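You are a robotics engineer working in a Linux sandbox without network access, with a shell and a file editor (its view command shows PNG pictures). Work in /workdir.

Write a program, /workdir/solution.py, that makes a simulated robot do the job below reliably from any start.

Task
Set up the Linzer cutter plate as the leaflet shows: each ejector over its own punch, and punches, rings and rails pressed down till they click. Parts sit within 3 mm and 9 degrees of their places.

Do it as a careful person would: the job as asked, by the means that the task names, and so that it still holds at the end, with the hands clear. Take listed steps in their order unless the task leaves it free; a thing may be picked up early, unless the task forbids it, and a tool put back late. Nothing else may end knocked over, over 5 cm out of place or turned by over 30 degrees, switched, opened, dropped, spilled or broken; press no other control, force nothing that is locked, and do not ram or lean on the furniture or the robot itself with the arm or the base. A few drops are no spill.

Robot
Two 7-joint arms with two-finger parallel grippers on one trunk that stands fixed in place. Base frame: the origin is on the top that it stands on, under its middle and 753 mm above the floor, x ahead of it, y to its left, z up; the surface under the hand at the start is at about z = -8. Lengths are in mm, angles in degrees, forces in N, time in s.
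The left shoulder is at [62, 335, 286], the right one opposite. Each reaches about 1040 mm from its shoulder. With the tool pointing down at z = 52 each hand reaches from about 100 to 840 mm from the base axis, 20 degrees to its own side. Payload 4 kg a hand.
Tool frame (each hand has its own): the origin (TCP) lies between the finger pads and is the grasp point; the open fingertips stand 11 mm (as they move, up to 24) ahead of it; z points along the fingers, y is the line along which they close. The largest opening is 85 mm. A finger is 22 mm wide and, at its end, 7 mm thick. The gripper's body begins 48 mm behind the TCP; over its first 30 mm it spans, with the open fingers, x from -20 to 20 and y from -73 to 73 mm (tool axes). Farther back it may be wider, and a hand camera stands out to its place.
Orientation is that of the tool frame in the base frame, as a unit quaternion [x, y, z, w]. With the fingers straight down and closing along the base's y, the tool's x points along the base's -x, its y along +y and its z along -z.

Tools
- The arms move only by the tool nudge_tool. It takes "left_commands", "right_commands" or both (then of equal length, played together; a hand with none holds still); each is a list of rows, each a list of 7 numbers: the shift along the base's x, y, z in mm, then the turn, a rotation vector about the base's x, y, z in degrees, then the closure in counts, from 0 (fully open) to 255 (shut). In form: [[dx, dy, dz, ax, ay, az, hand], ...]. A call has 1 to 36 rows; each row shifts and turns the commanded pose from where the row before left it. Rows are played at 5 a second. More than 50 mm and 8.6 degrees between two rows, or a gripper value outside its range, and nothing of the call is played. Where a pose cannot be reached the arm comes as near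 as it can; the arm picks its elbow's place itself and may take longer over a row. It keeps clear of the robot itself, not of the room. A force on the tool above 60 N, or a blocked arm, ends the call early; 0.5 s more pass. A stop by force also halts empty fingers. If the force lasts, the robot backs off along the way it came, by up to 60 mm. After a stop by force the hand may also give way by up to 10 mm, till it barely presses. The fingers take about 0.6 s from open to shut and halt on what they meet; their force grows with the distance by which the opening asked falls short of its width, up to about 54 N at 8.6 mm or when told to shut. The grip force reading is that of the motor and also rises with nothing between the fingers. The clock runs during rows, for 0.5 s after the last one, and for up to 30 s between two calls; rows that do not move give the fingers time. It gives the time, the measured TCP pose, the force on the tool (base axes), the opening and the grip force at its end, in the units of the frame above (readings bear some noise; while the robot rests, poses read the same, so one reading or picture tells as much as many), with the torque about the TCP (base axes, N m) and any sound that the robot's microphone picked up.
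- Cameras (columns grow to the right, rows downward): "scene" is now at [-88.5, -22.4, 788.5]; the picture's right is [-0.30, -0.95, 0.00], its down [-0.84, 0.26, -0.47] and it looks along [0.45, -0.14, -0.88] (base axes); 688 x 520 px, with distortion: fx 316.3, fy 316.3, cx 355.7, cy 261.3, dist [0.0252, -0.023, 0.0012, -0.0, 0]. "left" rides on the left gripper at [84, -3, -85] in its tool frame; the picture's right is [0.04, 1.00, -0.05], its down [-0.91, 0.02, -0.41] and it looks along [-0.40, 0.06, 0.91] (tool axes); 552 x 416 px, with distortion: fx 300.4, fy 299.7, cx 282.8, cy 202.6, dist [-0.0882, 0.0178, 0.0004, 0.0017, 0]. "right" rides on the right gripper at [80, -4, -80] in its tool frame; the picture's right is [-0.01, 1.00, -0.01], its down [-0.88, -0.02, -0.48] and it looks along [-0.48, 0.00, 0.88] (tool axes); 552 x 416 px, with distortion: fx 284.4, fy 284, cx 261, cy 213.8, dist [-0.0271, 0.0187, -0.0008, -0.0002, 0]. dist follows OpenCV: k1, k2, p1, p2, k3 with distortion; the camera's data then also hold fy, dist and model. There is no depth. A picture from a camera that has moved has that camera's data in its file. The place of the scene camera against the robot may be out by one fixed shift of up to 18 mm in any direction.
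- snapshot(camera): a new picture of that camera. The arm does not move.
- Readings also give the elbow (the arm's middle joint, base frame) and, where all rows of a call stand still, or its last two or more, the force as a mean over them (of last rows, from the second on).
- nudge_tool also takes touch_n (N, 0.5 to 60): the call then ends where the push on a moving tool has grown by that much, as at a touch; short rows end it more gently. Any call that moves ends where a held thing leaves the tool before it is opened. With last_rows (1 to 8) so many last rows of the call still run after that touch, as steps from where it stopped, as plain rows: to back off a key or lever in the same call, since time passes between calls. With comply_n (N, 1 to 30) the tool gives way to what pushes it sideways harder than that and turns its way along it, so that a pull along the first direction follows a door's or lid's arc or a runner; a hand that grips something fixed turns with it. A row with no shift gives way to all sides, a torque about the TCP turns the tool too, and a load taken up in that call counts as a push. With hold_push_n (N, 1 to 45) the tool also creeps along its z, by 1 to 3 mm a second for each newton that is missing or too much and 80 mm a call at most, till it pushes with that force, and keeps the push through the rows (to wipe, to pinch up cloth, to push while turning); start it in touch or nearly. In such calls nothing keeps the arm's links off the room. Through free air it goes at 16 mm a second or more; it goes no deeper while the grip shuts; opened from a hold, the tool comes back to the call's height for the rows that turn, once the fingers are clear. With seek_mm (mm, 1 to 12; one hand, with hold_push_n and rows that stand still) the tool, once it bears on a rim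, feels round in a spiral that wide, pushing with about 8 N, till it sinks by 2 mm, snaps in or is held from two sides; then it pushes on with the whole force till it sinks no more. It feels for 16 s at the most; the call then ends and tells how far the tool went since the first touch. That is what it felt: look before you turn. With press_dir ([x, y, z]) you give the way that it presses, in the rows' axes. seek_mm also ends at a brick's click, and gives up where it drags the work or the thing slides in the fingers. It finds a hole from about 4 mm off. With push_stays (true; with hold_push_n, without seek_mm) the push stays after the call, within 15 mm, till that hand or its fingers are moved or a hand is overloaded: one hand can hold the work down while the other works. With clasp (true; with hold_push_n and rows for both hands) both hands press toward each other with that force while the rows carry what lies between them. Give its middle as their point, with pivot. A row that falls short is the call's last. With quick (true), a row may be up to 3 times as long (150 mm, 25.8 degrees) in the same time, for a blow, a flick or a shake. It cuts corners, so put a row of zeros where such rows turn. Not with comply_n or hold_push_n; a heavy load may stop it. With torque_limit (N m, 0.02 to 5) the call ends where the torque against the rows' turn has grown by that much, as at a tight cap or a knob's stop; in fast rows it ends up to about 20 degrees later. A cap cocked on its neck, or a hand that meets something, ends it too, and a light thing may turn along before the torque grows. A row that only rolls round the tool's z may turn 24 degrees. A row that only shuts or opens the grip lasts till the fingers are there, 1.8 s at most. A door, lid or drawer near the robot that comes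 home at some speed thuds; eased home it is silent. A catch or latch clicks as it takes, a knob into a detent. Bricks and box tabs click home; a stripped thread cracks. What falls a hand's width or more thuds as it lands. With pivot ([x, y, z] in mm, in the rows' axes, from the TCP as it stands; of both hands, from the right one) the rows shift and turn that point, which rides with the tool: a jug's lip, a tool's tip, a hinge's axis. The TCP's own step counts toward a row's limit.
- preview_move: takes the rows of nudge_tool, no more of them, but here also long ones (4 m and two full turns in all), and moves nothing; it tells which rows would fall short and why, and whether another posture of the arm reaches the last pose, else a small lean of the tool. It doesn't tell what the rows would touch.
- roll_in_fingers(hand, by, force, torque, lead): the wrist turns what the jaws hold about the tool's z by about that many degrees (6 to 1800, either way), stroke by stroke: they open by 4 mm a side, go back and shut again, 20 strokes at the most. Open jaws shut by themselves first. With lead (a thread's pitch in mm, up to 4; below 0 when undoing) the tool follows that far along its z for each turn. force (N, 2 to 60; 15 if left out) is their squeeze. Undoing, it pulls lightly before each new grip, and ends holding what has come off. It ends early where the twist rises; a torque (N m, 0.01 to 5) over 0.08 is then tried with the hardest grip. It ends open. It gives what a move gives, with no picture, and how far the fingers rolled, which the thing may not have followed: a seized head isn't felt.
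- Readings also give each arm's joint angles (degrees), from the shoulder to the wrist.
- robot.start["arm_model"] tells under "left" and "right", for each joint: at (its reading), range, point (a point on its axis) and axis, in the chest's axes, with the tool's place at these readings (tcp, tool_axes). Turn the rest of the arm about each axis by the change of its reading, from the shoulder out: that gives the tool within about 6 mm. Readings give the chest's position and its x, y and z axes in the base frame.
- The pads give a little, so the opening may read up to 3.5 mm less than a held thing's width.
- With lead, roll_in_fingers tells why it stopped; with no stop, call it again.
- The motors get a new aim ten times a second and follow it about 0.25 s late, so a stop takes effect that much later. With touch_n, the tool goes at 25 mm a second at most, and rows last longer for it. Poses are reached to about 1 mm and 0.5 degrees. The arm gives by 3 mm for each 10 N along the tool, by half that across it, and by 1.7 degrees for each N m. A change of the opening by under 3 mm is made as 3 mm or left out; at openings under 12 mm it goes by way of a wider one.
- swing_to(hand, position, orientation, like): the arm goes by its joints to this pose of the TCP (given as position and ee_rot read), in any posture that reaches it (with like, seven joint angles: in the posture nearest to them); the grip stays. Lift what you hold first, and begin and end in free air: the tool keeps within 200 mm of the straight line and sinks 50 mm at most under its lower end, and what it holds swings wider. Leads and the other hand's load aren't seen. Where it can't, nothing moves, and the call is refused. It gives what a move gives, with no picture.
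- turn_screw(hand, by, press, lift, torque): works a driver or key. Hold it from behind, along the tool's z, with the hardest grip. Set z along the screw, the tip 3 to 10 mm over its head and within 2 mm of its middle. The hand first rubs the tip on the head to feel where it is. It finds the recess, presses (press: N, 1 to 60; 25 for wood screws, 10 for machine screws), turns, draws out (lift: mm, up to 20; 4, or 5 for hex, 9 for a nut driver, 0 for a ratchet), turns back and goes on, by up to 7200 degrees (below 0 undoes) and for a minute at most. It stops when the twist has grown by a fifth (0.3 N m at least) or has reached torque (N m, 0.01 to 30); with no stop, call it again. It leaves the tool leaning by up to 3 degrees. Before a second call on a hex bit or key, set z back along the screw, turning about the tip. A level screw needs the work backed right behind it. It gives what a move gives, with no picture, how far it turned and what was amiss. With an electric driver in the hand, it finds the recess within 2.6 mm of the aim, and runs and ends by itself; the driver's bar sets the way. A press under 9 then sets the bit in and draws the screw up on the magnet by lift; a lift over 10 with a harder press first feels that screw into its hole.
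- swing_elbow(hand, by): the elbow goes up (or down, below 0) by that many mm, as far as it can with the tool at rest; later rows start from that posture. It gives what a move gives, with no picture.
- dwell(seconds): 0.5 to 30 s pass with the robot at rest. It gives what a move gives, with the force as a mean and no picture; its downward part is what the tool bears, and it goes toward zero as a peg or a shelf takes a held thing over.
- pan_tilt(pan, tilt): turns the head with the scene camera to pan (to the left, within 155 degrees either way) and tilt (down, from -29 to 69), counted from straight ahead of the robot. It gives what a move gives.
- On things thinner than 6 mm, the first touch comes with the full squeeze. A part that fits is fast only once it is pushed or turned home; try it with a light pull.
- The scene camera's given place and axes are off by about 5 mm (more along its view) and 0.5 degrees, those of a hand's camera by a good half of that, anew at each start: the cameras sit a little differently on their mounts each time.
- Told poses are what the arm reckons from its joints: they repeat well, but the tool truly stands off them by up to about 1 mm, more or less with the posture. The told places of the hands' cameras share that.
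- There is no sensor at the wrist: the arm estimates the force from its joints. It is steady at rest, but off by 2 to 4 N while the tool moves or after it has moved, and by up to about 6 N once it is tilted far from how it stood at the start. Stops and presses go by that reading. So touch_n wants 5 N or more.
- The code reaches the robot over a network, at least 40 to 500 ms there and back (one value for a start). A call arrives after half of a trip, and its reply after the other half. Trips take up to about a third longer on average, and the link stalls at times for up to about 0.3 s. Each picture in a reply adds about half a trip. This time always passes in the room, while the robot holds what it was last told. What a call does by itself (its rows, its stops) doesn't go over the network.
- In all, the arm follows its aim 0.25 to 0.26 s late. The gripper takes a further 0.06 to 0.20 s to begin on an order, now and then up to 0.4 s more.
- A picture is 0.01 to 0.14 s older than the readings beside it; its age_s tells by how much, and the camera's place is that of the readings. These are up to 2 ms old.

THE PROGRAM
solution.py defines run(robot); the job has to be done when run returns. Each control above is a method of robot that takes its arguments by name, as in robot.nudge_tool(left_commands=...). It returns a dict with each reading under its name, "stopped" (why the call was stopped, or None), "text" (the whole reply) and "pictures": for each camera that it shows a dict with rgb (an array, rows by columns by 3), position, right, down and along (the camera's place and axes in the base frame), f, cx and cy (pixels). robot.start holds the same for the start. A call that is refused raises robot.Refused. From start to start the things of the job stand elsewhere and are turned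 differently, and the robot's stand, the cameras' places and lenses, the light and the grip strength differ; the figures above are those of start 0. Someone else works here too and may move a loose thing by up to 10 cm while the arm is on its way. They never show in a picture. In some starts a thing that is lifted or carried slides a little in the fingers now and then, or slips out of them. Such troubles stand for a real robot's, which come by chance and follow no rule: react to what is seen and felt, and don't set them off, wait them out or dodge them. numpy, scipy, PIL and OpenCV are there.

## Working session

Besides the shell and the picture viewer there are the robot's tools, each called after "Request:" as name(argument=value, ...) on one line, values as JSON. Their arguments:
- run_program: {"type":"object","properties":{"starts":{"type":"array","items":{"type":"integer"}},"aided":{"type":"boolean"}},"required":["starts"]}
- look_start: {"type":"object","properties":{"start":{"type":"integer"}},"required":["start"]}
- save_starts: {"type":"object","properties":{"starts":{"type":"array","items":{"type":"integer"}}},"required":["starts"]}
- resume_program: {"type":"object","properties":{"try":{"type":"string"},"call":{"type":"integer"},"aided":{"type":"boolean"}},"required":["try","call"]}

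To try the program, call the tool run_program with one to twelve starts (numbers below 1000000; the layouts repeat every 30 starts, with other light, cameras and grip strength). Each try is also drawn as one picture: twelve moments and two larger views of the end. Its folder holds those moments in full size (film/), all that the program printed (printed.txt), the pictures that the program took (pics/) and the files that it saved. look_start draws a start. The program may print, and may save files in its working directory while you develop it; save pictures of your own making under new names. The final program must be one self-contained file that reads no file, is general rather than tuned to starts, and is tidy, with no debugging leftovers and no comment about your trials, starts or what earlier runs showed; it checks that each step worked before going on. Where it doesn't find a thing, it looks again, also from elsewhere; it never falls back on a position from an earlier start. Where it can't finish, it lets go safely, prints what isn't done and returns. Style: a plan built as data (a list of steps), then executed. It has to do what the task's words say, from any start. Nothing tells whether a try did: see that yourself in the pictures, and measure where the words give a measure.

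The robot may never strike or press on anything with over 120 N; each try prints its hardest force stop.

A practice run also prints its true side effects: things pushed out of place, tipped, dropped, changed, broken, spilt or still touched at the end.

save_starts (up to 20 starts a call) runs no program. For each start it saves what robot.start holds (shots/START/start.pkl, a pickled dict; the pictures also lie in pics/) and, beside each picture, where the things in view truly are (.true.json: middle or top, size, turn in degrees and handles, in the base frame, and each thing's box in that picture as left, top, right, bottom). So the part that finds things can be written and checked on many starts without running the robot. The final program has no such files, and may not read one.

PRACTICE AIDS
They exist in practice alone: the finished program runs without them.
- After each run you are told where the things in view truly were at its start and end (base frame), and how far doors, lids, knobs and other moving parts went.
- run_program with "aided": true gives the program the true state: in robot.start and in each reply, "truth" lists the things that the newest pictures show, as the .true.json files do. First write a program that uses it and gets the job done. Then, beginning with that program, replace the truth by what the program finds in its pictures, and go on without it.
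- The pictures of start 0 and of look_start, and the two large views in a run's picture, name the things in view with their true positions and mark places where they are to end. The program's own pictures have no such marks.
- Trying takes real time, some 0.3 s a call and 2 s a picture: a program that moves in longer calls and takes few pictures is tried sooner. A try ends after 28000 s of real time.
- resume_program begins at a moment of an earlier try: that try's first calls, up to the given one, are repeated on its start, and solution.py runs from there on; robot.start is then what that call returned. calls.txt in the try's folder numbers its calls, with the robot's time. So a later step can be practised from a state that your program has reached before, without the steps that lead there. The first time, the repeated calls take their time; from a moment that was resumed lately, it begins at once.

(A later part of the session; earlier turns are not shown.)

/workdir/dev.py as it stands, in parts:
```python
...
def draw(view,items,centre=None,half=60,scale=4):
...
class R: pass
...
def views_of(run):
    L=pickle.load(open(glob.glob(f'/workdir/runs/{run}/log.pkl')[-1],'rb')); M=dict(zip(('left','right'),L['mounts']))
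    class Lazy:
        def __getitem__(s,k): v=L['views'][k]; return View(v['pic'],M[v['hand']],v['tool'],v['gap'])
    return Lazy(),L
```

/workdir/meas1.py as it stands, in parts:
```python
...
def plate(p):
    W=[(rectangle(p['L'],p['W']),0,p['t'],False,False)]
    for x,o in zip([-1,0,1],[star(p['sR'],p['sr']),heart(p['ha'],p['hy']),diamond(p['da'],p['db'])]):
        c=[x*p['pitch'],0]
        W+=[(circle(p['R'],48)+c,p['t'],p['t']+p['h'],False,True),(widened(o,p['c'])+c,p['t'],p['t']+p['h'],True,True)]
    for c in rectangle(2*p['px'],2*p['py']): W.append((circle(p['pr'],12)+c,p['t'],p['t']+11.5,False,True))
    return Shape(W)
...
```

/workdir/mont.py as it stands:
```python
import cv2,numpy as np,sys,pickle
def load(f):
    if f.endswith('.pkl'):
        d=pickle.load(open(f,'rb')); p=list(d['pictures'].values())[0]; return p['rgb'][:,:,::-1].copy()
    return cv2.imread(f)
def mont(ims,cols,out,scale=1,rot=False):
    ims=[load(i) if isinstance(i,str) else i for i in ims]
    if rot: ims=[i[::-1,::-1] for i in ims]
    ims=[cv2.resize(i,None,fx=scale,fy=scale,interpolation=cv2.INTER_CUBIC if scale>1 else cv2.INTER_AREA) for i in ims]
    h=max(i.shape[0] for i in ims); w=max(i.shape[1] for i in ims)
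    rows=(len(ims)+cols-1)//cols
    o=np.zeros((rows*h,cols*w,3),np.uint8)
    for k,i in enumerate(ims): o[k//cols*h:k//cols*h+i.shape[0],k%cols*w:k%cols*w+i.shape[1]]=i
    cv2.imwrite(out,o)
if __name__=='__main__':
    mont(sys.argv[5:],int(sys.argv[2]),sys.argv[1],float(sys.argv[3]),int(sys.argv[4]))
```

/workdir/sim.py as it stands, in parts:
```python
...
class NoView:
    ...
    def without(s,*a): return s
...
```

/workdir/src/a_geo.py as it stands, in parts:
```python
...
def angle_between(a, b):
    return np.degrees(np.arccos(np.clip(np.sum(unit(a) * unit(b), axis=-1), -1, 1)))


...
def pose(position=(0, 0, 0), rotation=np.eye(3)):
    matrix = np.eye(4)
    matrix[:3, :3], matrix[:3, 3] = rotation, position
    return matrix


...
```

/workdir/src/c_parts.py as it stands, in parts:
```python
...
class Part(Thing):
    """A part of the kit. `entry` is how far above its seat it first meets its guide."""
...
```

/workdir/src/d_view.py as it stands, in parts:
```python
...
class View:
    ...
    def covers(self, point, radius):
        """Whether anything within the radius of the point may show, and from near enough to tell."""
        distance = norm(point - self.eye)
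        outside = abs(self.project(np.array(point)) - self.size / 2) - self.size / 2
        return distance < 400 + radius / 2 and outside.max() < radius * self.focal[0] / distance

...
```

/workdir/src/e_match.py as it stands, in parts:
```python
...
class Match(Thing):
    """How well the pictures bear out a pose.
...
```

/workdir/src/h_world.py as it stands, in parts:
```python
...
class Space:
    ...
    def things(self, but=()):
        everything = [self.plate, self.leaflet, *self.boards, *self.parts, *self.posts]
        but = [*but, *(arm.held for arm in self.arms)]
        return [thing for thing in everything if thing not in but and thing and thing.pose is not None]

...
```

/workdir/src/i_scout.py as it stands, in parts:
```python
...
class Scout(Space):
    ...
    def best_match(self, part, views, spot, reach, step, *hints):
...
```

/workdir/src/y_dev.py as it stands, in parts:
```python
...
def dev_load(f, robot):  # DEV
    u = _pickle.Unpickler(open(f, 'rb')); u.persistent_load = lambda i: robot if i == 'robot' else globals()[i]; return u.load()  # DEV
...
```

```bash
cd /workdir; cat src/j_plan.py; 
```

```text
# --------------------------------------------------------------------------- choosing grips

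Grip = namedtuple("Grip", "cost arm tool width opening purpose goal")
PAD_DEPTH = 9.0  # from the fingertip to the middle of the grip
GRIP_INSET = {"punch": 8.0, "ejector": 2.5, "ring": 5.5, "rail": 8.0}  # from the part's top to the middle of the grip
STANDOFF = 45.0


class Planner(Scout):
    """Chooses how to take a part and where to bring it next."""

    def ways_to_hold(self, part, leans, sideways):
        """Yields (cost, tool pose, width); `leans` count from the part's axis, or from its side if sideways."""
        acrosses = [Z] if sideways else part.flats()
        level = unit(np.cross(part.pose[2, :3], Z))
        if 50 < part.tilt < 130 and not sideways:
            acrosses.append(level)
        for across in acrosses:
            width, middle = part.squeeze(across)
            base, stations = (np.cross(level, Z) if sideways else -Z), (0,)
            if part.kind == "rail":
                base = -Y * np.sign(part.pose[2, 1]) if sideways else -Z
                stations = (-68, 68, -88, 88, -35, 35) if sideways else (0, -25, 25)
            for lean, station, sign in grid(leans, stations, (1, -1)):
                ahead = turn(across * lean) @ base
                point = middle + station * X - Z * ahead[2] * (middle[2] - GRIP_INSET[part.kind])
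                axes = np.transpose([np.cross(sign * across, ahead), sign * across, ahead])
                tool = part.pose @ pose(point - ahead * (fingertip(width) - PAD_DEPTH), axes)
                slope = abs(90 - angle_between(tool[:3, 1], Z))
                if angle_between(tool[:3, 2], -Z) < 72 and slope < 46:
                    habit = abs(abs(lean) - leans[0]) / 6 + abs(abs(station) - abs(stations[0])) / 8
                    yield habit + slope / 3, tool, width

    def clear_grip(self, arm, part, tool, width):
        """Raises the grip and narrows its opening till it is clear. Gives (cost, tool, opening) or None."""
        def room(lift, gap, back=0.0):
            return self.hand_clearance(arm, shifted(tool, lift * Z) @ pose(-back * Z), gap, [part])

        underside = apply(part.pose, part.shape.corners)[:, 2].min()
        above = apply(tool, gripper_skin(round(width)))[:, 2].min() - underside
        best, most = None, 7 + 5 * abs(tool[2, 0])
        for spare in (14, 9, 5.5):
            lift = np.clip(1.8 - min(room(4, width) - 4, room(4, width + spare) - 4, above + 0.4), 0, most)
            least = min(room(lift, width), *(room(lift, width + spare, back) for back in (0, 20, STANDOFF)))
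            cost = lift / 3 + (14 - spare) / 2 + max(0, 6 - room(lift + 6, width + spare))
            if least > 1.0 and (best is None or cost < best[0]):
                best = cost, shifted(tool, lift * Z), width + spare
            if best and best[0] < 2.5:
                break
        return best

    def best_goal(self, arm, part, hold, opening, goals, near):
        """The best of the goals, given as (cost, the part's pose), for a part that is held like this."""
        best = np.inf, None
        for cost, goal in sorted(goals, key=lambda entry: entry[0])[:90]:
            if cost + 1.5 > best[0]:
                break
            tool = goal @ inverse(hold)
            room = self.hand_clearance(arm, shifted(tool, 2 * Z), opening, [part])
            if room > 2.5:
                cost += self.reach(arm, shifted(tool, 40 * Z), tool, near)[1] + max(0, 8 - room) / 2
                if cost < best[0]:
                    best = cost, goal
        return best

    def seats(self, part, seat):
        return [(0.0, self.plate.pose @ seat @ symmetry) for symmetry in part.symmetries]

    def set_on_top(self, part, rotation, spot):
        """The part's pose on a free, level place at the spot and the room round it, or (None, 0)."""
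        at = pose([*spot, 0], rotation) @ pose(-part.shape.middle)
        points, level, but = apply(at, part.sketch.points), self.floor, [part]
        for board in self.boards:
            if abs(apply(inverse(board.pose), points)[:, :2]).max() < board.shape.outline.max() + (
                    20 if part.kind == "rail" else -22):
                level, but = board.pose[2, 3] + board.shape.height, [part, board]
        rise = Z * (level - points[:, 2].min())
        room = min(thing.shape.distance(apply(inverse(thing.pose), points + rise)).min()
                   for thing in self.things(but) + self.clutter)
        return (shifted(at, rise), room) if room > 28 else (None, 0.0)

    def free_places(self, arm, part, rotation, seat):
        """Places (cost, pose) at which to put the part down, in easy reach of a hand that can also reach its seat."""
        def handy(hand, points, most):
            distance = norm(points - hand.linkage.shoulder[:2])
            return (distance > 290) & (distance < most)

        target = (self.plate.pose @ seat)[:2, 3]
        spots = grid(range(170, 461, 30), self.plate.middle[1] + np.arange(-420, 421, 30))
        fitters = [hand for hand in self.arms if norm(target - hand.linkage.shoulder[:2]) < 620]
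        spots = spots[handy(arm, spots, 640) & np.any([handy(hand, spots, 580) for hand in fitters], axis=0)]
        rooms = [max(self.set_on_top(part, turn(Z * a) @ rotation, spot)[1] for a in (0, 45, 90, 135)) for spot in spots]
        costs = norm(spots - part.middle[:2]) / 120 + np.maximum(0, 75 - np.array(rooms)) / 8
        chosen, places = [], []
        for cost, spot in sorted(zip(costs, map(tuple, spots))):
            if len(chosen) < 7 and all(norm(np.subtract(spot, other)) > 70 for other in chosen):
                chosen.append(spot)
                places += [(cost, self.set_on_top(part, turn(Z * a) @ rotation, spot)[0]) for a in range(0, 360, 30)]
        return [place for place in places if place[1] is not None]

    def resting_place(self, arm):
        """Where the hand can put down the part that it holds, on a side that faces away from the palm."""
        part = arm.held
        part.pose = arm.load.pose
        sides = np.array([Z, *part.flats()]) @ part.pose[:3, :3].T
        for side in sorted([*sides, *-sides], key=lambda way: way @ arm.tool[:3, 2])[:3]:
            places = self.free_places(arm, part, turn_onto(side, Z) @ part.pose[:3, :3], np.eye(4))
            goal = self.best_goal(arm, part, arm.hold, arm.gap + 12, places, arm.posture)[1]
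            if goal is not None:
                return goal
        raise Trouble(f"there is no room to put the {part.name} down")

    def pressing_pose(self, arm, part, point, gap):
        """A tool pose, as upright as may be, in which the fingertips rest on the point."""
        pads, tips = pad_model(gap)
        best = np.inf, None
        for swing, lean in sorted(grid(range(-180, 180, 30), (0, -12, 12, -24, 24)), key=lambda way: abs(way) @ [1, 9]):
            cost = abs(swing) / 30 + abs(lean) * 0.3
            if cost + 3 > best[0]:
                break
            tool = pose(rotation=turn(Z * (heading(-arm.tool[:3, 0]) + swing)) @ turn(Y * lean) @ DOWN)
            points = apply(tool @ tips, pads.points)
            tool = shifted(tool, point - points[points[:, 2] < points[:, 2].min() + 0.1].mean(0))
            if self.hand_clearance(arm, shifted(tool, 5 * Z), gap, [part]) > 4:
                best = min(best, (cost + self.reach(arm, shifted(tool, 16 * Z), shifted(tool, -25 * Z))[1], tool), key=lambda entry: entry[0])
        if best[1] is None:
            raise Trouble(f"the {arm.side} hand cannot press on the {part.name}")
        return best[1]

    def stages(self, part):
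        """What may be done with the part next: (purpose, the leans to try, sideways). Only the first is progress."""
        def both(*leans):
            return [sign * lean for lean in leans for sign in (1, -1) if sign > 0 or lean % 180]

        if part.tilt < (40 if part.kind == "rail" else 50):
            return [("seat", both(0, 10, 20, 30), False), ("stand", both(0, 15, 30, 45), False)]
        if part.kind == "rail":
            return [("hand over", both(0, 12, 24), True)]
        if part.tilt < 130:
            return [("stand", both(60, 65, 55, 45, 35, 30, 25), False),
                    ("lay", both(90, 75, 105, 60, 120, 45, 135), False), ("lay", both(0, 15, 30), True)]
        return [("lay", both(150, 120, 155, 115, 135), False), ("carry", both(180, 165, 150, 135), False)]

    def goals(self, arm, part, purpose, tool, seat):
        if purpose == "seat":
            return self.seats(part, seat)
        axis = part.pose[:3, 2]
        if purpose == "lay" and part.tilt >= 130:
            end = unit(np.cross(tool[:3, 1], Z))
            end = min(end, -end, key=lambda way: (turn_onto(axis, way) @ tool[:3, 2])[2])
        else:
            end = {"stand": Z, "lay": unit(axis * [1, 1, 0]), "carry": -Z}[purpose]
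        key = arm.side, *end.round(2)
        if key not in self.known_places:
            places = self.free_places(arm, part, turn_onto(axis, end) @ part.pose[:3, :3], seat)
            places = [(cost, at) for cost, at in places if norm((at - part.pose)[:3, 2:].T) @ [60, 1] > 40]
            if purpose != "stand":
                places = [(cost + self.tipping_cost(part, at), at) for cost, at in places]
            self.known_places[key] = places
        return self.known_places[key]

    def tipping_cost(self, part, at):
        """How awkward it would be to take the part from this pose with the lean that tipping it by 90 degrees needs."""
        rotation = turn(Z * (heading(at[:3, 2] + 0.01 * at[:3, 0]) + 180)) @ turn(-30 * Y) @ DOWN
        tool = pose(apply(at, part.shape.middle) + 4 * Z, rotation) @ pose(-22 * Z)
        if self.hand_clearance(self.arms[0], tool, np.ptp(part.shape.outline) + 20, [part]) < 5:
            return np.inf
        return min(self.best_posture(arm, tool)[1] for arm in self.arms)

    def choose_grip(self, part, seat, favourite=None, shunned=()):
        """The best grip for the next stage on the part's way to its seat; grips like the shunned ones count less."""
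        self.known_places, options, best = {}, [], Grip(60.0 + 8 * (part.moves + len(shunned)), *[None] * 6)
        handicaps = {arm: 2.5 * (favourite not in (None, arm)) + 4 * sum(old.arm is arm for old in shunned[1:])
                     for arm in self.arms}
        for rank, (purpose, leans, sideways) in enumerate(self.stages(part)):
            for cost, tool, width in self.ways_to_hold(part, leans, sideways):
                cost += 3 * sum(norm(turn_vector(tool[:3, :3] @ old.tool[:3, :3].T)) < 20 for old in shunned)
                cost += rank and 10 + 2 * rank + 8 * part.moves
                options += [(cost + handicaps[arm], arm, tool, width, purpose) for arm in self.arms]
        for cost, arm, tool, width, purpose in sorted(options, key=lambda option: option[0]):
            if cost + 1.5 > best.cost:
                break
            posture, strain = self.reach(arm, shifted(tool, 3 * Z) @ pose(-STANDOFF * Z), tool, favourite and arm.posture)
            clear = cost + strain < best.cost and self.clear_grip(arm, part, tool, width)
            if not clear:
                continue
            cost, tool, opening, goal = cost + strain + clear[0], *clear[1:], None
            if purpose != "hand over" and cost < best.cost:
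                goals = self.goals(arm, part, purpose, tool, seat)
                more, goal = self.best_goal(arm, part, inverse(tool) @ part.pose, width + 10, goals, posture)
                cost += more
            if cost < best.cost:
                best = Grip(cost, arm, tool, width, opening, purpose, goal)
        if not best.arm:
            raise Trouble(f"neither hand can get at the {part.name}")
        log("grip", part.name, f"tilt {part.tilt:.0f}", best.purpose, best.arm.side, f"cost {best.cost:.1f} w {best.width:.1f} open {best.opening:.1f}", "z", best.tool[:3, 2], "x", best.tool[:3, 0], "goal", None if best.goal is None else best.goal[:3, 3].round())  # DEV
        return best
```

```bash
cd /workdir; cat src/k_fit.py src/m_run.py src/y_dev.py; cat build.py
```

```text
# --------------------------------------------------------------------------- handling

CAUGHT = 3.4  # a part that stops higher than this above its seat has caught on a rim


class Fitter(Planner):
    """Takes the parts and fits them to the plate."""

    mended = 0  # pops heard that have been made good

    def approach(self, part, seat, tried):
        """Looks closely at the part and brings an open hand to stand off it. Gives the grip, and notes it as tried."""
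        shunned = list(tried)
        try:
            grip = self.choose_grip(part, seat, shunned=shunned)
            arm, bearing = grip.arm, heading(grip.tool[:3, 0])
            tried.append(grip)
        except Trouble:
            arm, bearing = self.nearest_arm(part.middle), 0.0
        _LOG["tag"] = "inspect"  # DEV
        views = self.inspect(arm, part, bearing + 50 * part.mishaps)
        if not views:
            raise Lost(f"the {part.name} is not where it was")
        grip = self.choose_grip(part, seat, arm, shunned)
        tried[:] = [*shunned, grip]
        hold = inverse(grip.tool) @ part.pose
        self.travel(grip.arm, grip.tool @ pose(-STANDOFF * Z))
        _LOG["tag"] = "standoff"  # DEV
        view = grip.arm.look().without(self.things([part, *self.boards]), [self.plate])
        if grip.arm is arm:
            part.pose = refit(part, [*views, view], (2, 2, 2, 3, 3, 4), (3, 2, 1.5))
        at = refit(part, [view], (2, 2, 0.2, 0.3, 0.3, 0.5), (6, 4, 2, 1.5))
        match = Match(part.shape, [view], at)
        log("standoff", round(match.share, 2), round(match.length), match.middle - part.middle, match.middle)  # DEV
        keep(what="standoff", name=part.name, pose=at, count=1)  # DEV
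        if match.share < 0.33 or norm(match.middle - part.middle) > 5:
            raise Lost(f"the {part.name} has moved")
        part.pose = at
        return grip._replace(tool=at @ inverse(hold))

    def take(self, part, grip):
        arm = grip.arm
        arm.set_gap(grip.opening)
        arm.settle(grip.tool @ pose(-30 * Z), 0.6)
        arm.move(arm.aim @ pose(30 * Z), stride=5, touch_n=12)
        if arm.miss(grip.tool)[0] > 3.5:
            raise Trouble(f"the fingers met something on their way to the {part.name}")
        self.close_on(arm, part, grip.width)
        arm.shift(32 * Z, stride=8)

    def close_on(self, arm, part, width):
        arm.set_gap(0)
        log("closed", part.name, arm.gap, "expected", round(width, 1), "F", arm.reading("force"), arm.reading("finger_force"))  # DEV
        if not 0.5 * min(width, 24) < arm.gap < width + 4:
            raise Trouble(f"the fingers did not close on the {part.name}")
        hold = inverse(arm.tool) @ part.pose
        sides = apply(hold, part.shape.corners)[:, 1]
        arm.held, arm.hold = part, shifted(hold, -Y * (sides.min() + sides.max()) / 2)

    def check_hold(self, arm):
        """Measures how the part sits between the fingers. Gives the picture, with the part ruled out."""
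        _LOG["tag"] = "hold"  # DEV
        part, view = arm.held, arm.look()

        def match(start, spreads, reaches):
            def place(values):
                return view.tool @ varied(part.shape, start, values)
            return Match(part.shape, [view], place(adjust(lambda v: [(part.shape, view, place(v))], spreads, reaches)))

        best = match(arm.hold, (0.6, 0.4, 0.4, 1, 2, 2), (5, 3, 2, 1.5))
        pad = Z * (fingertip(arm.gap) - PAD_DEPTH)
        slid = [shifted(turned(arm.hold, turn(Y * tip), pad), [x, 0, z])
                for x, z, tip in grid((-4, 0, 4), (0, 4, 8), (-16, -8, 0, 8, 16))]
        if part.kind == "punch":
            slid += [arm.hold @ pose(rotation=turn(Z * roll)) for roll in range(-60, 61, 12)]
        other = strongest(match(start, (2, 0.6, 2, 2, 6, 5), (6, 4, 2, 1.5)) for start in slid)
        for m in best, other: log("hold", part.name, round(m.share, 2), round(m.evidence), apply(inverse(view.tool), m.middle) - apply(arm.hold, part.shape.middle), turn_vector((inverse(view.tool) @ m.pose)[:3, :3] @ arm.hold[:3, :3].T), "gap", arm.gap)  # DEV
        if other.share > best.share + 0.08:
            best = other
        keep(what="hold", name=part.name, pose=best.pose, prior=arm.hold, count=1)  # DEV
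        before, arm.hold = arm.hold, inverse(view.tool) @ best.pose
        if part.kind == "punch":
            # One picture hardly tells how far off so small a part is. It may sink in the fingers, but not rise.
            moved, sight = apply(arm.hold @ inverse(before), pad) - pad, pad - apply(inverse(view.tool), view.eye)
            arm.hold = shifted(arm.hold, -sight * min(moved[2] / sight[2], (moved[0] - 1.0) / sight[0]))
            log("  so", apply(arm.hold @ inverse(before), pad) - pad)  # DEV
        return view.without([best])

    def let_go(self, arm, spare, back):
        if arm.held:
            arm.unload()
        arm.set_gap(min(85.0, arm.gap + spare + 1))
        arm.move(arm.aim @ pose(-back * Z), stride=10)

    def put_down(self, arm, goal):
        part = arm.held
        self.travel(arm, shifted(goal, 36 * Z) @ inverse(arm.hold))
        self.check_hold(arm)
        at = turned(arm.load.pose, turn_onto(arm.load.pose[:3, 2], goal[:3, 2]), arm.load.middle)
        level, lowest = (apply(p, part.shape.corners)[:, 2].min() for p in (goal, at))
        tool = shifted(at, Z * (level - lowest)) @ inverse(arm.hold)
        arm.move(shifted(tool, 33 * Z), stride=10)
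        if not arm.shift(-27 * Z, stride=5, touch_n=9):
            arm.shift(-6.7 * Z, stride=2, touch_n=7)
        if arm.tool[2, 3] > tool[2, 3] + 7:
            self.clutter.append(Thing("something", part.shape, goal))
            raise Trouble(f"something lies where the {part.name} was to go")
        self.let_go(arm, 12, 40)
        arm.set_gap(85)

    def hand_over(self, giver):
        """Passes a rail that is held by its top and underside to the other hand, which takes it by its sides."""
        taker, rail = self.other(giver), giver.held
        station = inverse(giver.hold)[0, 3]
        station = 0.0 if abs(station) > 62 else station - 68 * np.sign(station)
        best = np.inf, None, None
        for x, y, swing, end, top, sign in grid((330, 400), (0, -120, 120), (0, -30, 30), *[(1, -1)] * 3):
            frame = turn(Z * swing)
            ahead = frame @ unit([0, -giver.outward, -1])
            along = frame @ X * end
            giving = pose(rotation=np.transpose([along, np.cross(ahead, along), ahead]))
            giving = shifted(giving, [x, y, self.floor + 110] - apply(giving @ giver.hold, rail.shape.middle))
            grip = pose(rail.shape.middle + station * X, np.transpose([-sign * top * X, sign * Y, -top * Z]))
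            grip = grip @ pose(Z * (GRIP_INSET["rail"] - rail.shape.middle[2] - fingertip(18) + PAD_DEPTH))
            taking = giving @ giver.hold @ grip
            if taking[2, 2] < 0 and min(self.hand_clearance(giver, giving),
                                        self.hand_clearance(taker, taking @ pose(-STANDOFF * Z))) > 25:
                cost = sum(self.best_posture(arm, tool, arm.posture)[1] for arm, tool in ((giver, giving), (taker, taking)))
                best = min(best, (cost + abs(y - rail.middle[1]) / 300, giving, grip), key=lambda entry: entry[0])
        cost, giving, grip = best
        if giving is None:
            raise Trouble("the hands have no place to meet")
        log("handover", round(cost, 1), giving[:3, 3])  # DEV
        self.travel(giver, giving)
        self.check_hold(giver)
        rail.pose = giver.load.pose
        taker.set_gap(50)
        self.travel(taker, rail.pose @ grip @ pose(-130 * Z), alone=False)
        taker.move(rail.pose @ grip @ pose(-30 * Z), stride=20)
        taker.move(rail.pose @ grip, stride=5, touch_n=12)
        if taker.miss(rail.pose @ grip)[0] > 3.5:
            raise Trouble("the second hand did not get to the rail")
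        self.close_on(taker, rail, 18 * self.scale)
        if taker.hold[2, 2] > 0:
            taker.hold = taker.hold @ rail.flip
        self.let_go(giver, 22, 110)

    def line_up(self, arm, seat):
        """Brings the held part right over its seat. Gives the tool's pose with the part home."""
        part = arm.held
        lookout = shifted(seat, [0, -seat[1, 3], self.scale * TALL + (26 if part.kind == "rail" else 10)])
        for _ in range(2):
            self.travel(arm, self.plate.pose @ lookout @ inverse(arm.hold))
            if self.check_plate([self.check_hold(arm)]):
                break
            self.find_plate_again(arm)
        home = self.plate.pose @ seat @ inverse(arm.hold)
        above = shifted(home, Z * (lookout - seat)[2, 3])
        if max(arm.miss(above)) > 5:
            self.travel(arm, above)
        arm.settle(shifted(home, Z * (part.entry + 3)))
        return home

    def insert(self, arm, seat):
        """Lowers the held part into its seat, a pose on the plate. Tells whether it went in."""
        part, home = arm.held, self.line_up(arm, seat)
        clicks = arm.clicks
        def state(what): log(what, "off", arm.tool[:3, 3] - home[:3, 3], turn_vector(arm.tool[:3, :3] @ home[:3, :3].T), "F", arm.reading("force"), "gap", arm.gap, "click", arm.clicks)  # DEV
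        state("above")  # DEV
        arm.shift(-Z * (part.entry + 3), stride=2, touch_n=7)
        state("lowered")  # DEV
        if arm.tool[2, 3] > home[2, 3] + CAUGHT:
            arm.seek()
            state("sought")  # DEV
        if part.kind == "punch":
            self.check_hold(arm)
        tipped = angle_between(arm.load.pose[:3, 2], Z) > 10
        if (tipped or arm.tool[2, 3] > home[2, 3] + CAUGHT) and arm.clicks == clicks:
            log("NOT IN", tipped)  # DEV
            arm.shift(Z * (part.entry + 6), stride=4)
            return False
        return True

    def check_placed(self, arm, part, seat):
        """Looks whether the part that was just let go stands in its seat."""
        arm.set_gap(85)
        _LOG["tag"] = "verify"  # DEV
        views = [arm.look()]
        for swing in (100, -100, None):
            self.check_plate(views)
            clear = [view.without(self.things([part, self.plate, *self.boards])) for view in views]
            at = fit(part.shape, clear, shifted(self.plate.pose @ seat, Z), (1, 1, 1, 1, 1, 3), (4, 3, 2, 1.5))
            error, share = inverse(self.plate.pose @ seat) @ at, Match(part.shape, clear, at).share
            log("seated?", part.name, round(share, 2), error[:3, 3], turn_vector(error[:3, :3]), "click", arm.clicks, self.hollowness(part, views, at) if part.kind == "punch" else "")  # DEV
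            keep(what="verify", name=part.name, pose=at, count=1)  # DEV
            if share > 0.5 and norm(error[:2, 3]) < 2.5 and error[2, 3] < CAUGHT and norm(turn_vector(error[:3, :3])) < 8:
                part.pose = self.plate.pose @ seat
                return
            if swing:
                views.append(self.watch(arm, part.middle, 210, heading(views[0].tool[:3, 0]) + swing, 30))
        raise Lost(f"the {part.name} does not stand in its seat")

    def press_on(self, arm, part, station=0.0):
        """Presses on the part's top with the fingertips. Tells whether that took the whole force and no click came."""
        gap = 46.6 * self.scale - 8.5 if part.kind == "ring" else 0.0
        tool = self.pressing_pose(arm, part, apply(part.pose, [station * self.scale, 0, part.shape.height]), gap)
        arm.set_gap(gap)
        self.travel(arm, shifted(tool, 16 * Z))
        arm.settle(shifted(tool, 9 * Z), 0.5)
        arm.shift(-10 * Z, stride=2.5, touch_n=7)
        log("touched", part.name, arm.tool[:3, 3] - tool[:3, 3], arm.reading("force"))  # DEV
        in_vain = arm.tool[2, 3] < tool[2, 3] + CAUGHT + 1.5 and arm.press(min(53, 46 + part.mishaps))
        arm.shift(Z * (tool[2, 3] + 22 - arm.aim[2, 3]), stride=6)
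        return in_vain

    def press_home(self, arm, part):
        """Presses the part till it clicks, and presses back in whatever has been heard to pop out."""
        fast = sorted((other for other in self.parts if other.seated and other.kind != "ejector"),
                      key=lambda other: norm(other.middle - part.middle))
        stations = {"ejector": [], "rail": [0, -PIN_X, PIN_X]}.get(part.kind, [0])

        def all_fast():
            return sum(hand.clicks - hand.pops for hand in self.arms) >= len(fast) + bool(stations)

        for other in [part, *fast]:
            for station in stations if other is part else [0] * (sum(hand.pops for hand in self.arms) > self.mended):
                for _ in range(3):
                    if all_fast() or self.press_on(arm, other, station):
                        break
        if not all_fast():
            raise Slack(f"the {part.name} does not click there")
        self.mended = sum(hand.pops for hand in self.arms)

    def advance(self, part, seat, tried):
        """Takes the part once, and brings it a stage nearer to its seat."""
        grip = self.approach(part, seat, tried)
        arm, goal = grip.arm, grip.goal
        self.take(part, grip)
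        if grip.purpose == "hand over":
            self.hand_over(arm)
            arm = self.other(arm)
            goal = self.best_goal(arm, part, arm.hold, arm.gap + 10, self.seats(part, seat), arm.posture)[1]
        if grip.purpose not in ("seat", "hand over"):
            self.put_down(arm, goal)
            part.moves += 1
        elif goal is not None:
            seat = min((seat @ symmetry for symmetry in part.symmetries), key=lambda s: norm((self.plate.pose @ s - goal)[:3, 0]))
            if not any(self.insert(arm, seat) for _ in range(3)):
                raise Trouble(f"the {part.name} does not go in")
            self.let_go(arm, 8, 45)
            self.check_placed(arm, part, seat)
            self.press_home(arm, part)
            part.seated = True
        tried.clear()

    def lay_aside(self, arm):
        """Puts the held part on a free place; if that keeps failing, lowers it where it is."""
        part = arm.held
        for _ in range(3):
            arm.shift(Z * max(5.0, self.floor + 90 - arm.aim[2, 3]), stride=8)
            try:
                return self.put_down(arm, self.resting_place(arm))
            except Trouble:
                if not arm.held:
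                    raise
        arm.shift(Z * (self.floor - arm.aim[2, 3]), stride=5, touch_n=8)
        self.let_go(arm, 10, 60)
        raise Lost(f"the {part.name} had to be put down where it was")

    def free_hands(self):
        """Puts down what is still held, and takes the hands back and opens them."""
        for arm in sorted(self.arms, key=lambda hand: hand.held is not None):
            if arm.held and not self.other(arm).held:
                self.lay_aside(arm)
            elif arm.closure:
                self.let_go(arm, 10, 60)
                arm.set_gap(85)

    def easiest(self, name, seat):
        """Of the loose parts of this name, the one that is easiest to take."""
        def cost(part):
            try:
                return np.inf if part.pose is None else self.choose_grip(part, seat).cost + 10 * part.mishaps
            except Trouble:
                return 1000.0

        loose = [part for part in self.parts if part.name == name and not part.seated]
        return min(loose, key=cost) if len(loose) > 1 else loose[0]

    def fit_part(self, name, seats):
        """Fits a part of this name into the first of the seats that is free and takes it. Tells whether it did."""
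        fitted = [inverse(self.plate.pose) @ part.pose for part in self.parts if part.name == name and part.seated]
        seats = [seat for seat in seats if all(norm((seat - taken)[:3, 3]) > 10 for taken in fitted)]
        part, tried, lost = self.easiest(name, seats[0]), [], False
        for _ in range(16):
            try:
                self.free_hands()
                if lost or part.pose is None:
                    self.search_again(part, None if part.pose is None else part.middle)
                    lost = False
                self.advance(part, seats[0], tried)
            except (Trouble, self.robot.Refused) as trouble:
                log("TROUBLE", trouble)  # DEV
                print(f"Trying again: {trouble}.")
                part.mishaps += 1
                if isinstance(trouble, Slack):
                    seats.append(seats.pop(0))
                elif isinstance(trouble, Lost):
                    lost = True
                elif part.mishaps % 3 == 0 and part.pose is not None:
                    self.doubted.append(part.middle)
                    lost = True
            if part.seated:
                return True
        return False

    def withdraw(self):
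        """Leaves both hands empty and clear of the work."""
        for arm in self.arms * 2:
            try:
                self.free_hands()
                self.park(arm)
            except (Trouble, self.robot.Refused) as trouble:
                print(f"While taking the hands away: {trouble}.")

# --------------------------------------------------------------------------- the job

Step = namedtuple("Step", "part place seats")


def make_plan(pockets, scale):
    """The leaflet's steps in their order: each part, and the seats (poses on the plate) that may take it."""
    bosses = dict(zip(pockets, (-PITCH, 0, PITCH)))
    steps = ([(f"{name} punch", "in its pocket", [(x, 0, DECK)]) for name, x in bosses.items()]
             + [(f"{name} ejector", "over its punch", [(x, 0, DECK + BOSS)]) for name, x in bosses.items()]
             + [("ring", "round an ejector", [(x, 0, DECK) for x in bosses.values()])] * 3
             + [("rail", "on a pair of pins", [(0, PIN_Y, DECK), (0, -PIN_Y, DECK)])] * 2)
    return [Step(part, place, [pose(seat) for seat in scale * np.array(seats)]) for part, place, seats in steps]


def run(robot):
    robot = dev_wrap(robot)  # DEV
    return dev_run(dev_resume(robot) or Fitter(robot))  # DEV
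    fitter = Fitter(robot)
    for _ in range(3):
        try:
            fitter.survey()
            break
        except (Trouble, robot.Refused) as trouble:
            print(f"Looking again: {trouble}.")
    else:
        print("Nothing is done: the plate and its parts were not found.")
        return
    plan = make_plan(fitter.pockets, fitter.scale)
    while plan and fitter.fit_part(plan[0].part, plan[0].seats):
        plan.pop(0)
    fitter.withdraw()
    for step in plan:
        print(f"Not done: {step.part} {step.place}.")
    if not plan:
        print("The cutter plate is set up.")
import pickle as _pickle, time as _time  # DEV
_LOG = dict(views=[], notes=[], t0=_time.time(), tag='', calls=0)  # DEV
np.set_printoptions(precision=2, suppress=True, linewidth=200, legacy='1.25')  # DEV
_LOGFILE = None if 'OFFLINE' in globals() else open('log.txt', 'w')  # DEV
def log(*a): print(f"[{_time.time() - _LOG['t0']:.0f} v{len(_LOG['views'])}]", *a, file=_LOGFILE, flush=True)  # DEV
def keep_view(arm, picture): _LOG['views'].append(dict(hand=arm.side, tag=_LOG['tag'], pic=picture, tool=arm.tool, gap=arm.gap, truth=_LOG.get('truth'), clock=arm.readings['clock']))  # DEV
def keep(**k): _LOG['notes'].append(dict(n=len(_LOG['views']), **k))  # DEV
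def dump(**k): _pickle.dump({**_LOG, **k}, open('log.pkl', 'wb'))  # DEV
def note_reply(n, k, r):  # DEV
    if n in ('preview_move', 'pan_tilt'): return  # DEV
    side = k.get('hand') or k.get('camera') or ('left' if 'left_commands' in k else 'right')  # DEV
    extra = [l[:110] for l in r['text'].split('\n') if l.startswith(('heard', 'stopped', 'left hand', 'right hand', 'the '))]  # DEV
    options = {a: b for a, b in k.items() if a.endswith(('_n', '_mm'))}  # DEV
    if (extra or options) and side != 'scene': log('  reply', side, n, len(k.get(side + '_commands', [])), options, r.get('clock'), r.get(side + '_position'), 'F', r.get(side + '_force'), 'gap', r.get(side + '_finger_gap'), extra)  # DEV
import os as _os, json as _json  # DEV
_CFG = _json.load(open('/workdir/cfg.json')) if 'CFG' not in globals() and _os.path.exists('/workdir/cfg.json') else globals().get('CFG', {})  # DEV
class dev_wrap:  # DEV
    def __init__(s, r): s.r, s.start, s.Refused = r, r.start, r.Refused  # DEV
    def __getattr__(s, n):  # DEV
        def f(**k): _LOG['calls'] += 1; assert _time.time() - _LOG['t0'] < 2700; r = getattr(s.r, n)(**k); _LOG['truth'] = r.get('truth'); note_reply(n, k, r); return r  # DEV
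        return f  # DEV
class _P(_pickle.Pickler):  # DEV
    def persistent_id(s, o): return 'robot' if isinstance(o, dev_wrap) else o.__name__ if isinstance(o, type) and globals().get(o.__name__) is o and o.__module__ == __name__ else None  # DEV
def dev_load(f, robot):  # DEV
    u = _pickle.Unpickler(open(f, 'rb')); u.persistent_load = lambda i: robot if i == 'robot' else globals()[i]; return u.load()  # DEV
def dev_state(w):  # DEV
    import copyreg  # DEV
    for k in ('pictures', 'arm_model'): w.arms[0].readings.pop(k, None)  # DEV
    _P(open(f"state{_LOG['calls']:04d}.pkl", 'wb')).dump(w)  # DEV
def dev_resume(robot):  # DEV
    if robot.start['clock'] > 1: _LOG['calls'] = int(_CFG['state'][-8:-4]); w = dev_load(_CFG['state'], robot); w.arms[0].readings.update(robot.start); w.__dict__.setdefault('parked', {}); return w  # DEV
def dev_run(w):  # DEV
    try:  # DEV
        if not w.parts: w.survey(); w.done = 0  # DEV
        for step in make_plan(w.pockets, w.scale)[w.done:_CFG.get('until', 99)]:  # DEV
            dev_state(w); log('=====', step.part, step.place, 'call', _LOG['calls'])  # DEV
            if w.done not in _CFG.get('skip', []) and not w.fit_part(step.part, step.seats): print('NOT DONE', step.part); break  # DEV
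            w.done += 1  # DEV
        dev_state(w); w.withdraw(); print('done', w.done)  # DEV
    except Exception:  # DEV
        import traceback; print(traceback.format_exc()[-700:]); log(traceback.format_exc())  # DEV
    dev_state(w); dump(start=w.robot.start, mounts=[a.mount for a in w.arms], scale=w.scale)  # DEV
import glob,sys,re
s=''.join(open(f).read() for f in sorted(glob.glob('/workdir/src/*.py')))
args=sys.argv[1:]
if 'final' in args:
    s=''.join(l for l in s.splitlines(True) if not l.rstrip().endswith('# DEV'))
for a in args:
    if a.endswith('.py'): s+=open(a).read()
compile(s,'solution.py','exec')
open('/workdir/solution.py','w').write(s.rstrip()+'\n'); print(len(s.splitlines()),'lines')
```

```bash
sleep 60; cat /tmp/bash_jobs.1000/b8f8c9ce4004/stdout; ls /tmp/bash_jobs.1000/b8f8c9ce4004
```

```text
1995 lines
rt8 83 ra2.0 ra1.3/0.2 ej3.0 ej2.8 ej2.2/0.8 ri2.1 ri2.2 ri1.9/0.9 pu2.2 pu2.1 pu1.5/0.2 []
rt1 89 ra3.2 ra1.6/-0.1 ej3.0 ej2.8 ej2.6/0.7 ri2.3 ri2.1 ri1.7/0.2 pu2.3 pu1.7 pu1.4/0.4 []
t61 85 ra2.7 ra2.0/-0.2 ej2.6 ej2.6 ej2.6/0.7 ri2.3 ri2.0 ri1.6/0.1 pu1.5 pu1.5 pu1.2/0.3 []
t68 80 ra2.5 ra1.6/0.0 ej3.3 ej3.2 ej2.5/0.6 ri2.0 ri2.0 ri1.8/0.2 pu2.0 pu1.9 pu1.5/0.2 []
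t62 93 ra2.8 ra1.7/0.3 ej3.2 ej2.9 ej2.9/0.5 ri2.7 ri2.1 ri1.9/0.3 pu2.1 pu2.0 pu1.4/0.2 []
t82 93 ra3.1 ra2.5/0.5 ej3.1 ej3.1 ej2.9/1.1 ri2.1 ri2.0 ri1.8/0.3 pu2.2 pu2.1 pu2.0/0.1 []
t87 76 ra1.9 ra1.6/0.1 ej2.8 ej2.6 ej2.3/1.2 ri2.0 ri1.9 ri1.8/0.6 pu1.9 pu1.5 pu1.4/0.6 []
t89 86 ra2.6 ra2.0/0.7 ej2.7 ej2.6 ej2.4/0.8 ri2.2 ri2.1 ri2.0/0.4 pu2.4 pu1.8 pu1.5/0.3 []
101 78 ra1.9 ra1.7/0.0 ej2.8 ej2.6 ej2.5/0.8 ri1.5 ri1.3 ri1.2/0.3 pu2.0 pu1.6 pu1.6/0.0 []
103 80 ra1.5 ra1.2/0.4 ej2.8 ej2.4 ej2.0/0.4 ri1.6 ri1.6 ri1.4/0.0 pu1.8 pu1.0 pu0.8/-0.0 [('star punch', (array([357., 247.,  22.]), 1, 999))]
106 80 ra2.5 ra2.2/0.4 ej3.2 ej2.9 ej2.8/0.9 ri2.3 ri1.8 ri1.8/0.1 pu2.1 pu2.1 pu1.8/-0.0 []
108 79 ra1.9 ra1.9/0.4 ej2.7 ej2.7 ej2.1/0.8 ri2.3 ri2.0 ri2.0/0.3 pu1.7 pu1.4 pu1.1/0.5 []
111 74 ra1.7 ra1.0/0.3 ej2.4 ej2.3 ej1.8/0.7 ri1.5 ri1.3 ri1.2/0.5 pu1.4 pu1.4 pu1.1/0.5 [('rail', (array([ 340., -541.,    6.]), 1, 138))]
t90 70 ra3.1 ra2.1/0.3 ej3.0 ej2.7 ej2.4/0.7 ri2.5 ri2.2 ri2.2/0.1 pu1.5 pu1.3 pu0.7/0.6 [('heart punch', (array([ 441., -738.,    8.]), 834, 226))]
t95 78 ra2.4 ra1.6/0.0 ej3.2 ej3.1 ej2.2/0.4 ri1.9 ri1.8 ri1.5/-0.0 pu1.4 pu1.0 pu1.0/0.4 []
t91 91 ra2.9 ra1.5/0.1 ej2.9 ej2.8 ej2.8/1.0 ri2.1 ri2.0 ri1.4/0.3 pu2.1 pu1.7 pu1.6/0.5 []
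pid
rc
stderr
stdout
waiter
```

```bash
cd /workdir; cat dev.py; cat lg.sh; cat sm.py; cat all.sh; ls runs | tail -20
```

```text
import os
os.environ['OMP_NUM_THREADS']=os.environ['OPENBLAS_NUM_THREADS']='1'
OFFLINE=1
import pickle,glob,sys,time
for _f in sorted(glob.glob('/workdir/src/*.py')): exec(compile(open(_f).read(),_f,'exec'))
from mont import mont
np.set_printoptions(precision=2,suppress=True,linewidth=170)
def draw(view,items,centre=None,half=60,scale=4):
    im=view.rgb[:,:,::-1].copy(); im[view.free==0]=im[view.free==0]//2+np.uint8([40,0,0])
    o=np.zeros(2)
    if centre is not None:
        o=view.project(np.array(centre,float)).round()-half
        im=cv2.warpAffine(im,np.c_[np.eye(2),-o],(2*half,2*half))
    im=cv2.resize(im,None,fx=scale,fy=scale,interpolation=cv2.INTER_CUBIC)
    for k,(sh,at) in enumerate(items):
        i,px,n,l=view.edges(sh,at)
        for p in ((px-o+.5)*scale-.5).round().astype(int):
            if abs(p).max()<1e4: cv2.circle(im,(int(p[0]),int(p[1])),1 if scale>2 else 0,[(0,255,0),(255,0,255),(0,255,255),(255,255,0)][k%4],-1)
    return im
def qpose(p,q): return pose(p,Rotation.from_quat(q).as_matrix())
import json
class R: pass
def load(run,cls=None):
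    L=pickle.load(open(glob.glob(f'/workdir/runs/{run}/log.pkl')[-1],'rb')); r=R(); r.start=L['start']; w=globals().get('Fitter',Planner)(r)
    A={a.side:a for a in w.arms}
    vs=[View(v['pic'],A[v['hand']].mount,v['tool'],v['gap']) for v in L['views']]
    for v,d in zip(vs,L['views']): v.hand=d['hand']; v.tag=d['tag']
    return w,vs,L
def truth(s):
    out={}
    for f in glob.glob(f'/workdir/shots/{s}/pics/*.true.json'):
        for t in json.load(open(f))['things']: out[(t['name'],tuple(t['centre']))]=t
    return list(out.values())
def state(f):
    r=R(); w=dev_load(sorted(glob.glob('/workdir/runs/'+f))[-1],r); return w
def views_of(run):
    L=pickle.load(open(glob.glob(f'/workdir/runs/{run}/log.pkl')[-1],'rb')); M=dict(zip(('left','right'),L['mounts']))
    class Lazy:
        def __getitem__(s,k): v=L['views'][k]; return View(v['pic'],M[v['hand']],v['tool'],v['gap'])
    return Lazy(),L
#!/bin/bash
# usage: lg.sh run [from-pattern] [lines] [exclude]
grep -v -E "${4:-travel|reply|above off}" /workdir/runs/$1/log.txt | awk -v pat="${2:-=====}" '$0~pat{p=1} p' | cut -c1-${W:-200} | sed 's/  */ /g' | head -${3:-60}
import sys,glob,re
for pat in sys.argv[1:]:
  for d in sorted(glob.glob(f'/workdir/runs/{pat}')):
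    L=open(d+'/log.txt').read(); heard=' '.join(re.findall(r"heard: ([^']*)'",L))
    from collections import Counter
    clicks=[round(float(m.split()[-1])) for m in re.findall(r"press \d+ -?\d+ F \[([^\]]*)\].*True",L)]
    slid=[m for m in re.findall(r"press \d+ .*drift \[([^\]]*)\]",L) if sum(float(x)**2 for x in m.split())>9]
    print(d[14:],re.findall(r'^\[(\d+)',L,re.M)[-1]+'s',dict(Counter(re.findall(r'\w+',heard))),'F',clicks,'slid',len(slid),'sought',L.count('sought'),'above',L.count('above off'),'closed',L.count('closed'),'detour',L.count('detour'),'joints',L.count('by joints'),'refused',L.count('refused'),'limit',L.count('limit at'),'blocked',L.count('blocked'))
#!/bin/bash
# usage: all.sh from to
cd /workdir; seq $1 $2 | timeout 560 xargs -P2 -n1 sh -c 'timeout 200 python3 sim.py $0 2>&1 | tail -1' | sort -n | cut -c1-330
014_start1
014_start8
015_start8
016_start1
016_start8
017_start1
018_start61
018_start68
019_start62
019_start82
019_start87
019_start89
020_start101
020_start103
020_start106
020_start108
020_start111
020_start90
020_start91
020_start95
```

```bash
cd /workdir; cat mont.py; cat > t1.py <<'E'
exec(open('dev.py').read())
run='020_start90'
V,L=views_of(run); w=dev_load(sorted(glob.glob(f'runs/{run}/state*'))[0],R()); views=[V[i] for i in range(14)]; w.doubted=[]
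p=[p for p in w.parts if p.name=='heart punch'][0]; p.pose=None
clear=[view.without(w.things(w.boards), [w.plate]) for view in views]
ims=[]
for spot in ((272,79),(441,-738)):
    m=w.best_match(p,clear,np.array(spot,float),28,2); print(spot,m.middle,m.share,m.merit,m.length,angle_between(m.pose[:3,2],Z))
    vs=[v for v in clear if v.covers(m.middle,10)]
    print([round(Match(p.shape,[v],m.pose).share,2) for v in vs])
    for v in vs[:4]:
        ims.append(draw(v,[(p.shape,m.pose)],m.middle,40,4)); 
    while len(ims)%4: ims.append(ims[-1]*0)
cv2.imwrite('v/a.png',np.vstack([np.hstack(ims[i:i+4]) for i in range(0,len(ims),4)]))
E
python3 t1.py
```

```text
import cv2,numpy as np,sys,pickle
def load(f):
    if f.endswith('.pkl'):
        d=pickle.load(open(f,'rb')); p=list(d['pictures'].values())[0]; return p['rgb'][:,:,::-1].copy()
    return cv2.imread(f)
def mont(ims,cols,out,scale=1,rot=False):
    ims=[load(i) if isinstance(i,str) else i for i in ims]
    if rot: ims=[i[::-1,::-1] for i in ims]
    ims=[cv2.resize(i,None,fx=scale,fy=scale,interpolation=cv2.INTER_CUBIC if scale>1 else cv2.INTER_AREA) for i in ims]
    h=max(i.shape[0] for i in ims); w=max(i.shape[1] for i in ims)
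    rows=(len(ims)+cols-1)//cols
    o=np.zeros((rows*h,cols*w,3),np.uint8)
    for k,i in enumerate(ims): o[k//cols*h:k//cols*h+i.shape[0],k%cols*w:k%cols*w+i.shape[1]]=i
    cv2.imwrite(out,o)
if __name__=='__main__':
    mont(sys.argv[5:],int(sys.argv[2]),sys.argv[1],float(sys.argv[3]),int(sys.argv[4]))Traceback (most recent call last):
  File "/workdir/t1.py", line 8, in <module>
    m=w.best_match(p,clear,np.array(spot,float),28,2); print(spot,m.middle,m.share,m.merit,m.length,angle_between(m.pose[:3,2],Z))
  File "/workdir/src/i_scout.py", line 197, in best_match
    return strongest(Match(part.shape, views, fit(part.shape, views, at)) for at in starts)
  File "/workdir/src/i_scout.py", line 9, in strongest
    return max(matches, key=lambda match: match.evidence)
  File "/workdir/src/i_scout.py", line 197, in <genexpr>
    return strongest(Match(part.shape, views, fit(part.shape, views, at)) for at in starts)
                     ~~~~~^^^^^^^^^^^^^^^^^^^^^^^^^^^^^^^^^^^^^^^^^^^^^^^
  File "/workdir/src/e_match.py", line 104, in __init__
    totals += [scores.sum(1), scores @ shape.crosswise[index]]
                                       ^^^^^^^^^^^^^^^
AttributeError: 'Shape' object has no attribute 'crosswise'
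```

View /workdir/v/a.png

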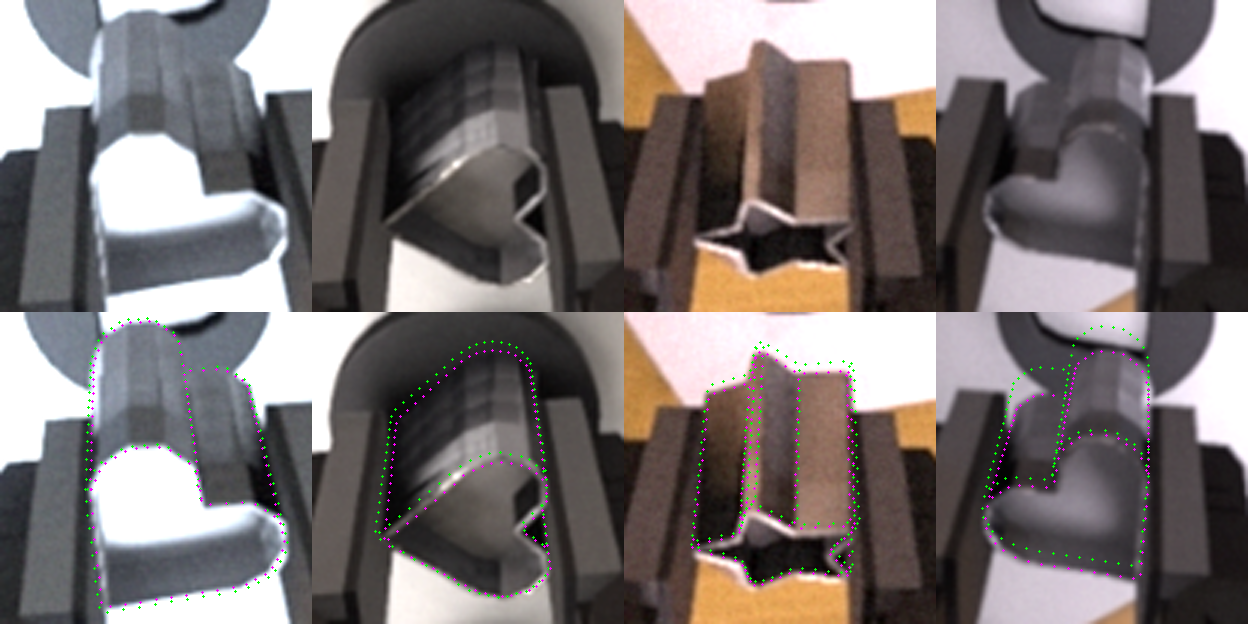

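```bash
cd /workdir; cat > t1.py <<'E'
exec(open('dev.py').read())
run='020_start90'
V,L=views_of(run); w=dev_load(sorted(glob.glob(f'runs/{run}/state*'))[0],R()); views=[V[i] for i in range(14)]; w.doubted=[]
p=[p for p in w.parts if p.name=='heart punch'][0]; p.pose=None
p=Part('punch','heart',w.scale)
clear=[view.without(w.things(w.boards), [w.plate]) for view in views]
ims=[]
for spot in ((272,79),(441,-738)):
    m=w.best_match(p,clear,np.array(spot,float),28,2); print(spot,m.middle,m.share,m.merit,m.length,angle_between(m.pose[:3,2],Z))
    vs=[v for v in clear if v.covers(m.middle,10)]
    print([round(Match(p.shape,[v],m.pose).share,2) for v in vs])
    for v in vs[:4]:
        ims.append(draw(v,[(p.shape,m.pose)],m.middle,40,4)); 
    while len(ims)%4: ims.append(ims[-1]*0)
cv2.imwrite('v/a.png',np.vstack([np.hstack(ims[i:i+4]) for i in range(0,len(ims),4)]))
print(w.plate.middle,[b.middle for b in w.boards])
E
python3 t1.py
```

```text
(272, 79) [271.73  78.25  16.15] 0.6508012202554063 1.402036861858975 471.975389473543 90.6038827218762
[0.0, 0.8, 0.61, 0.58, 0.52]
(441, -738) [ 440.98 -737.91    7.86] 0.5342057077634154 0.7310279012310894 267.5444839383495 84.72995124202883
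[0.5, 0.58]
[ 355.45 -191.3    -0.52] [array([332.24,  80.54,  -1.22]), array([ 365.81, -494.63,   -1.54])]
```

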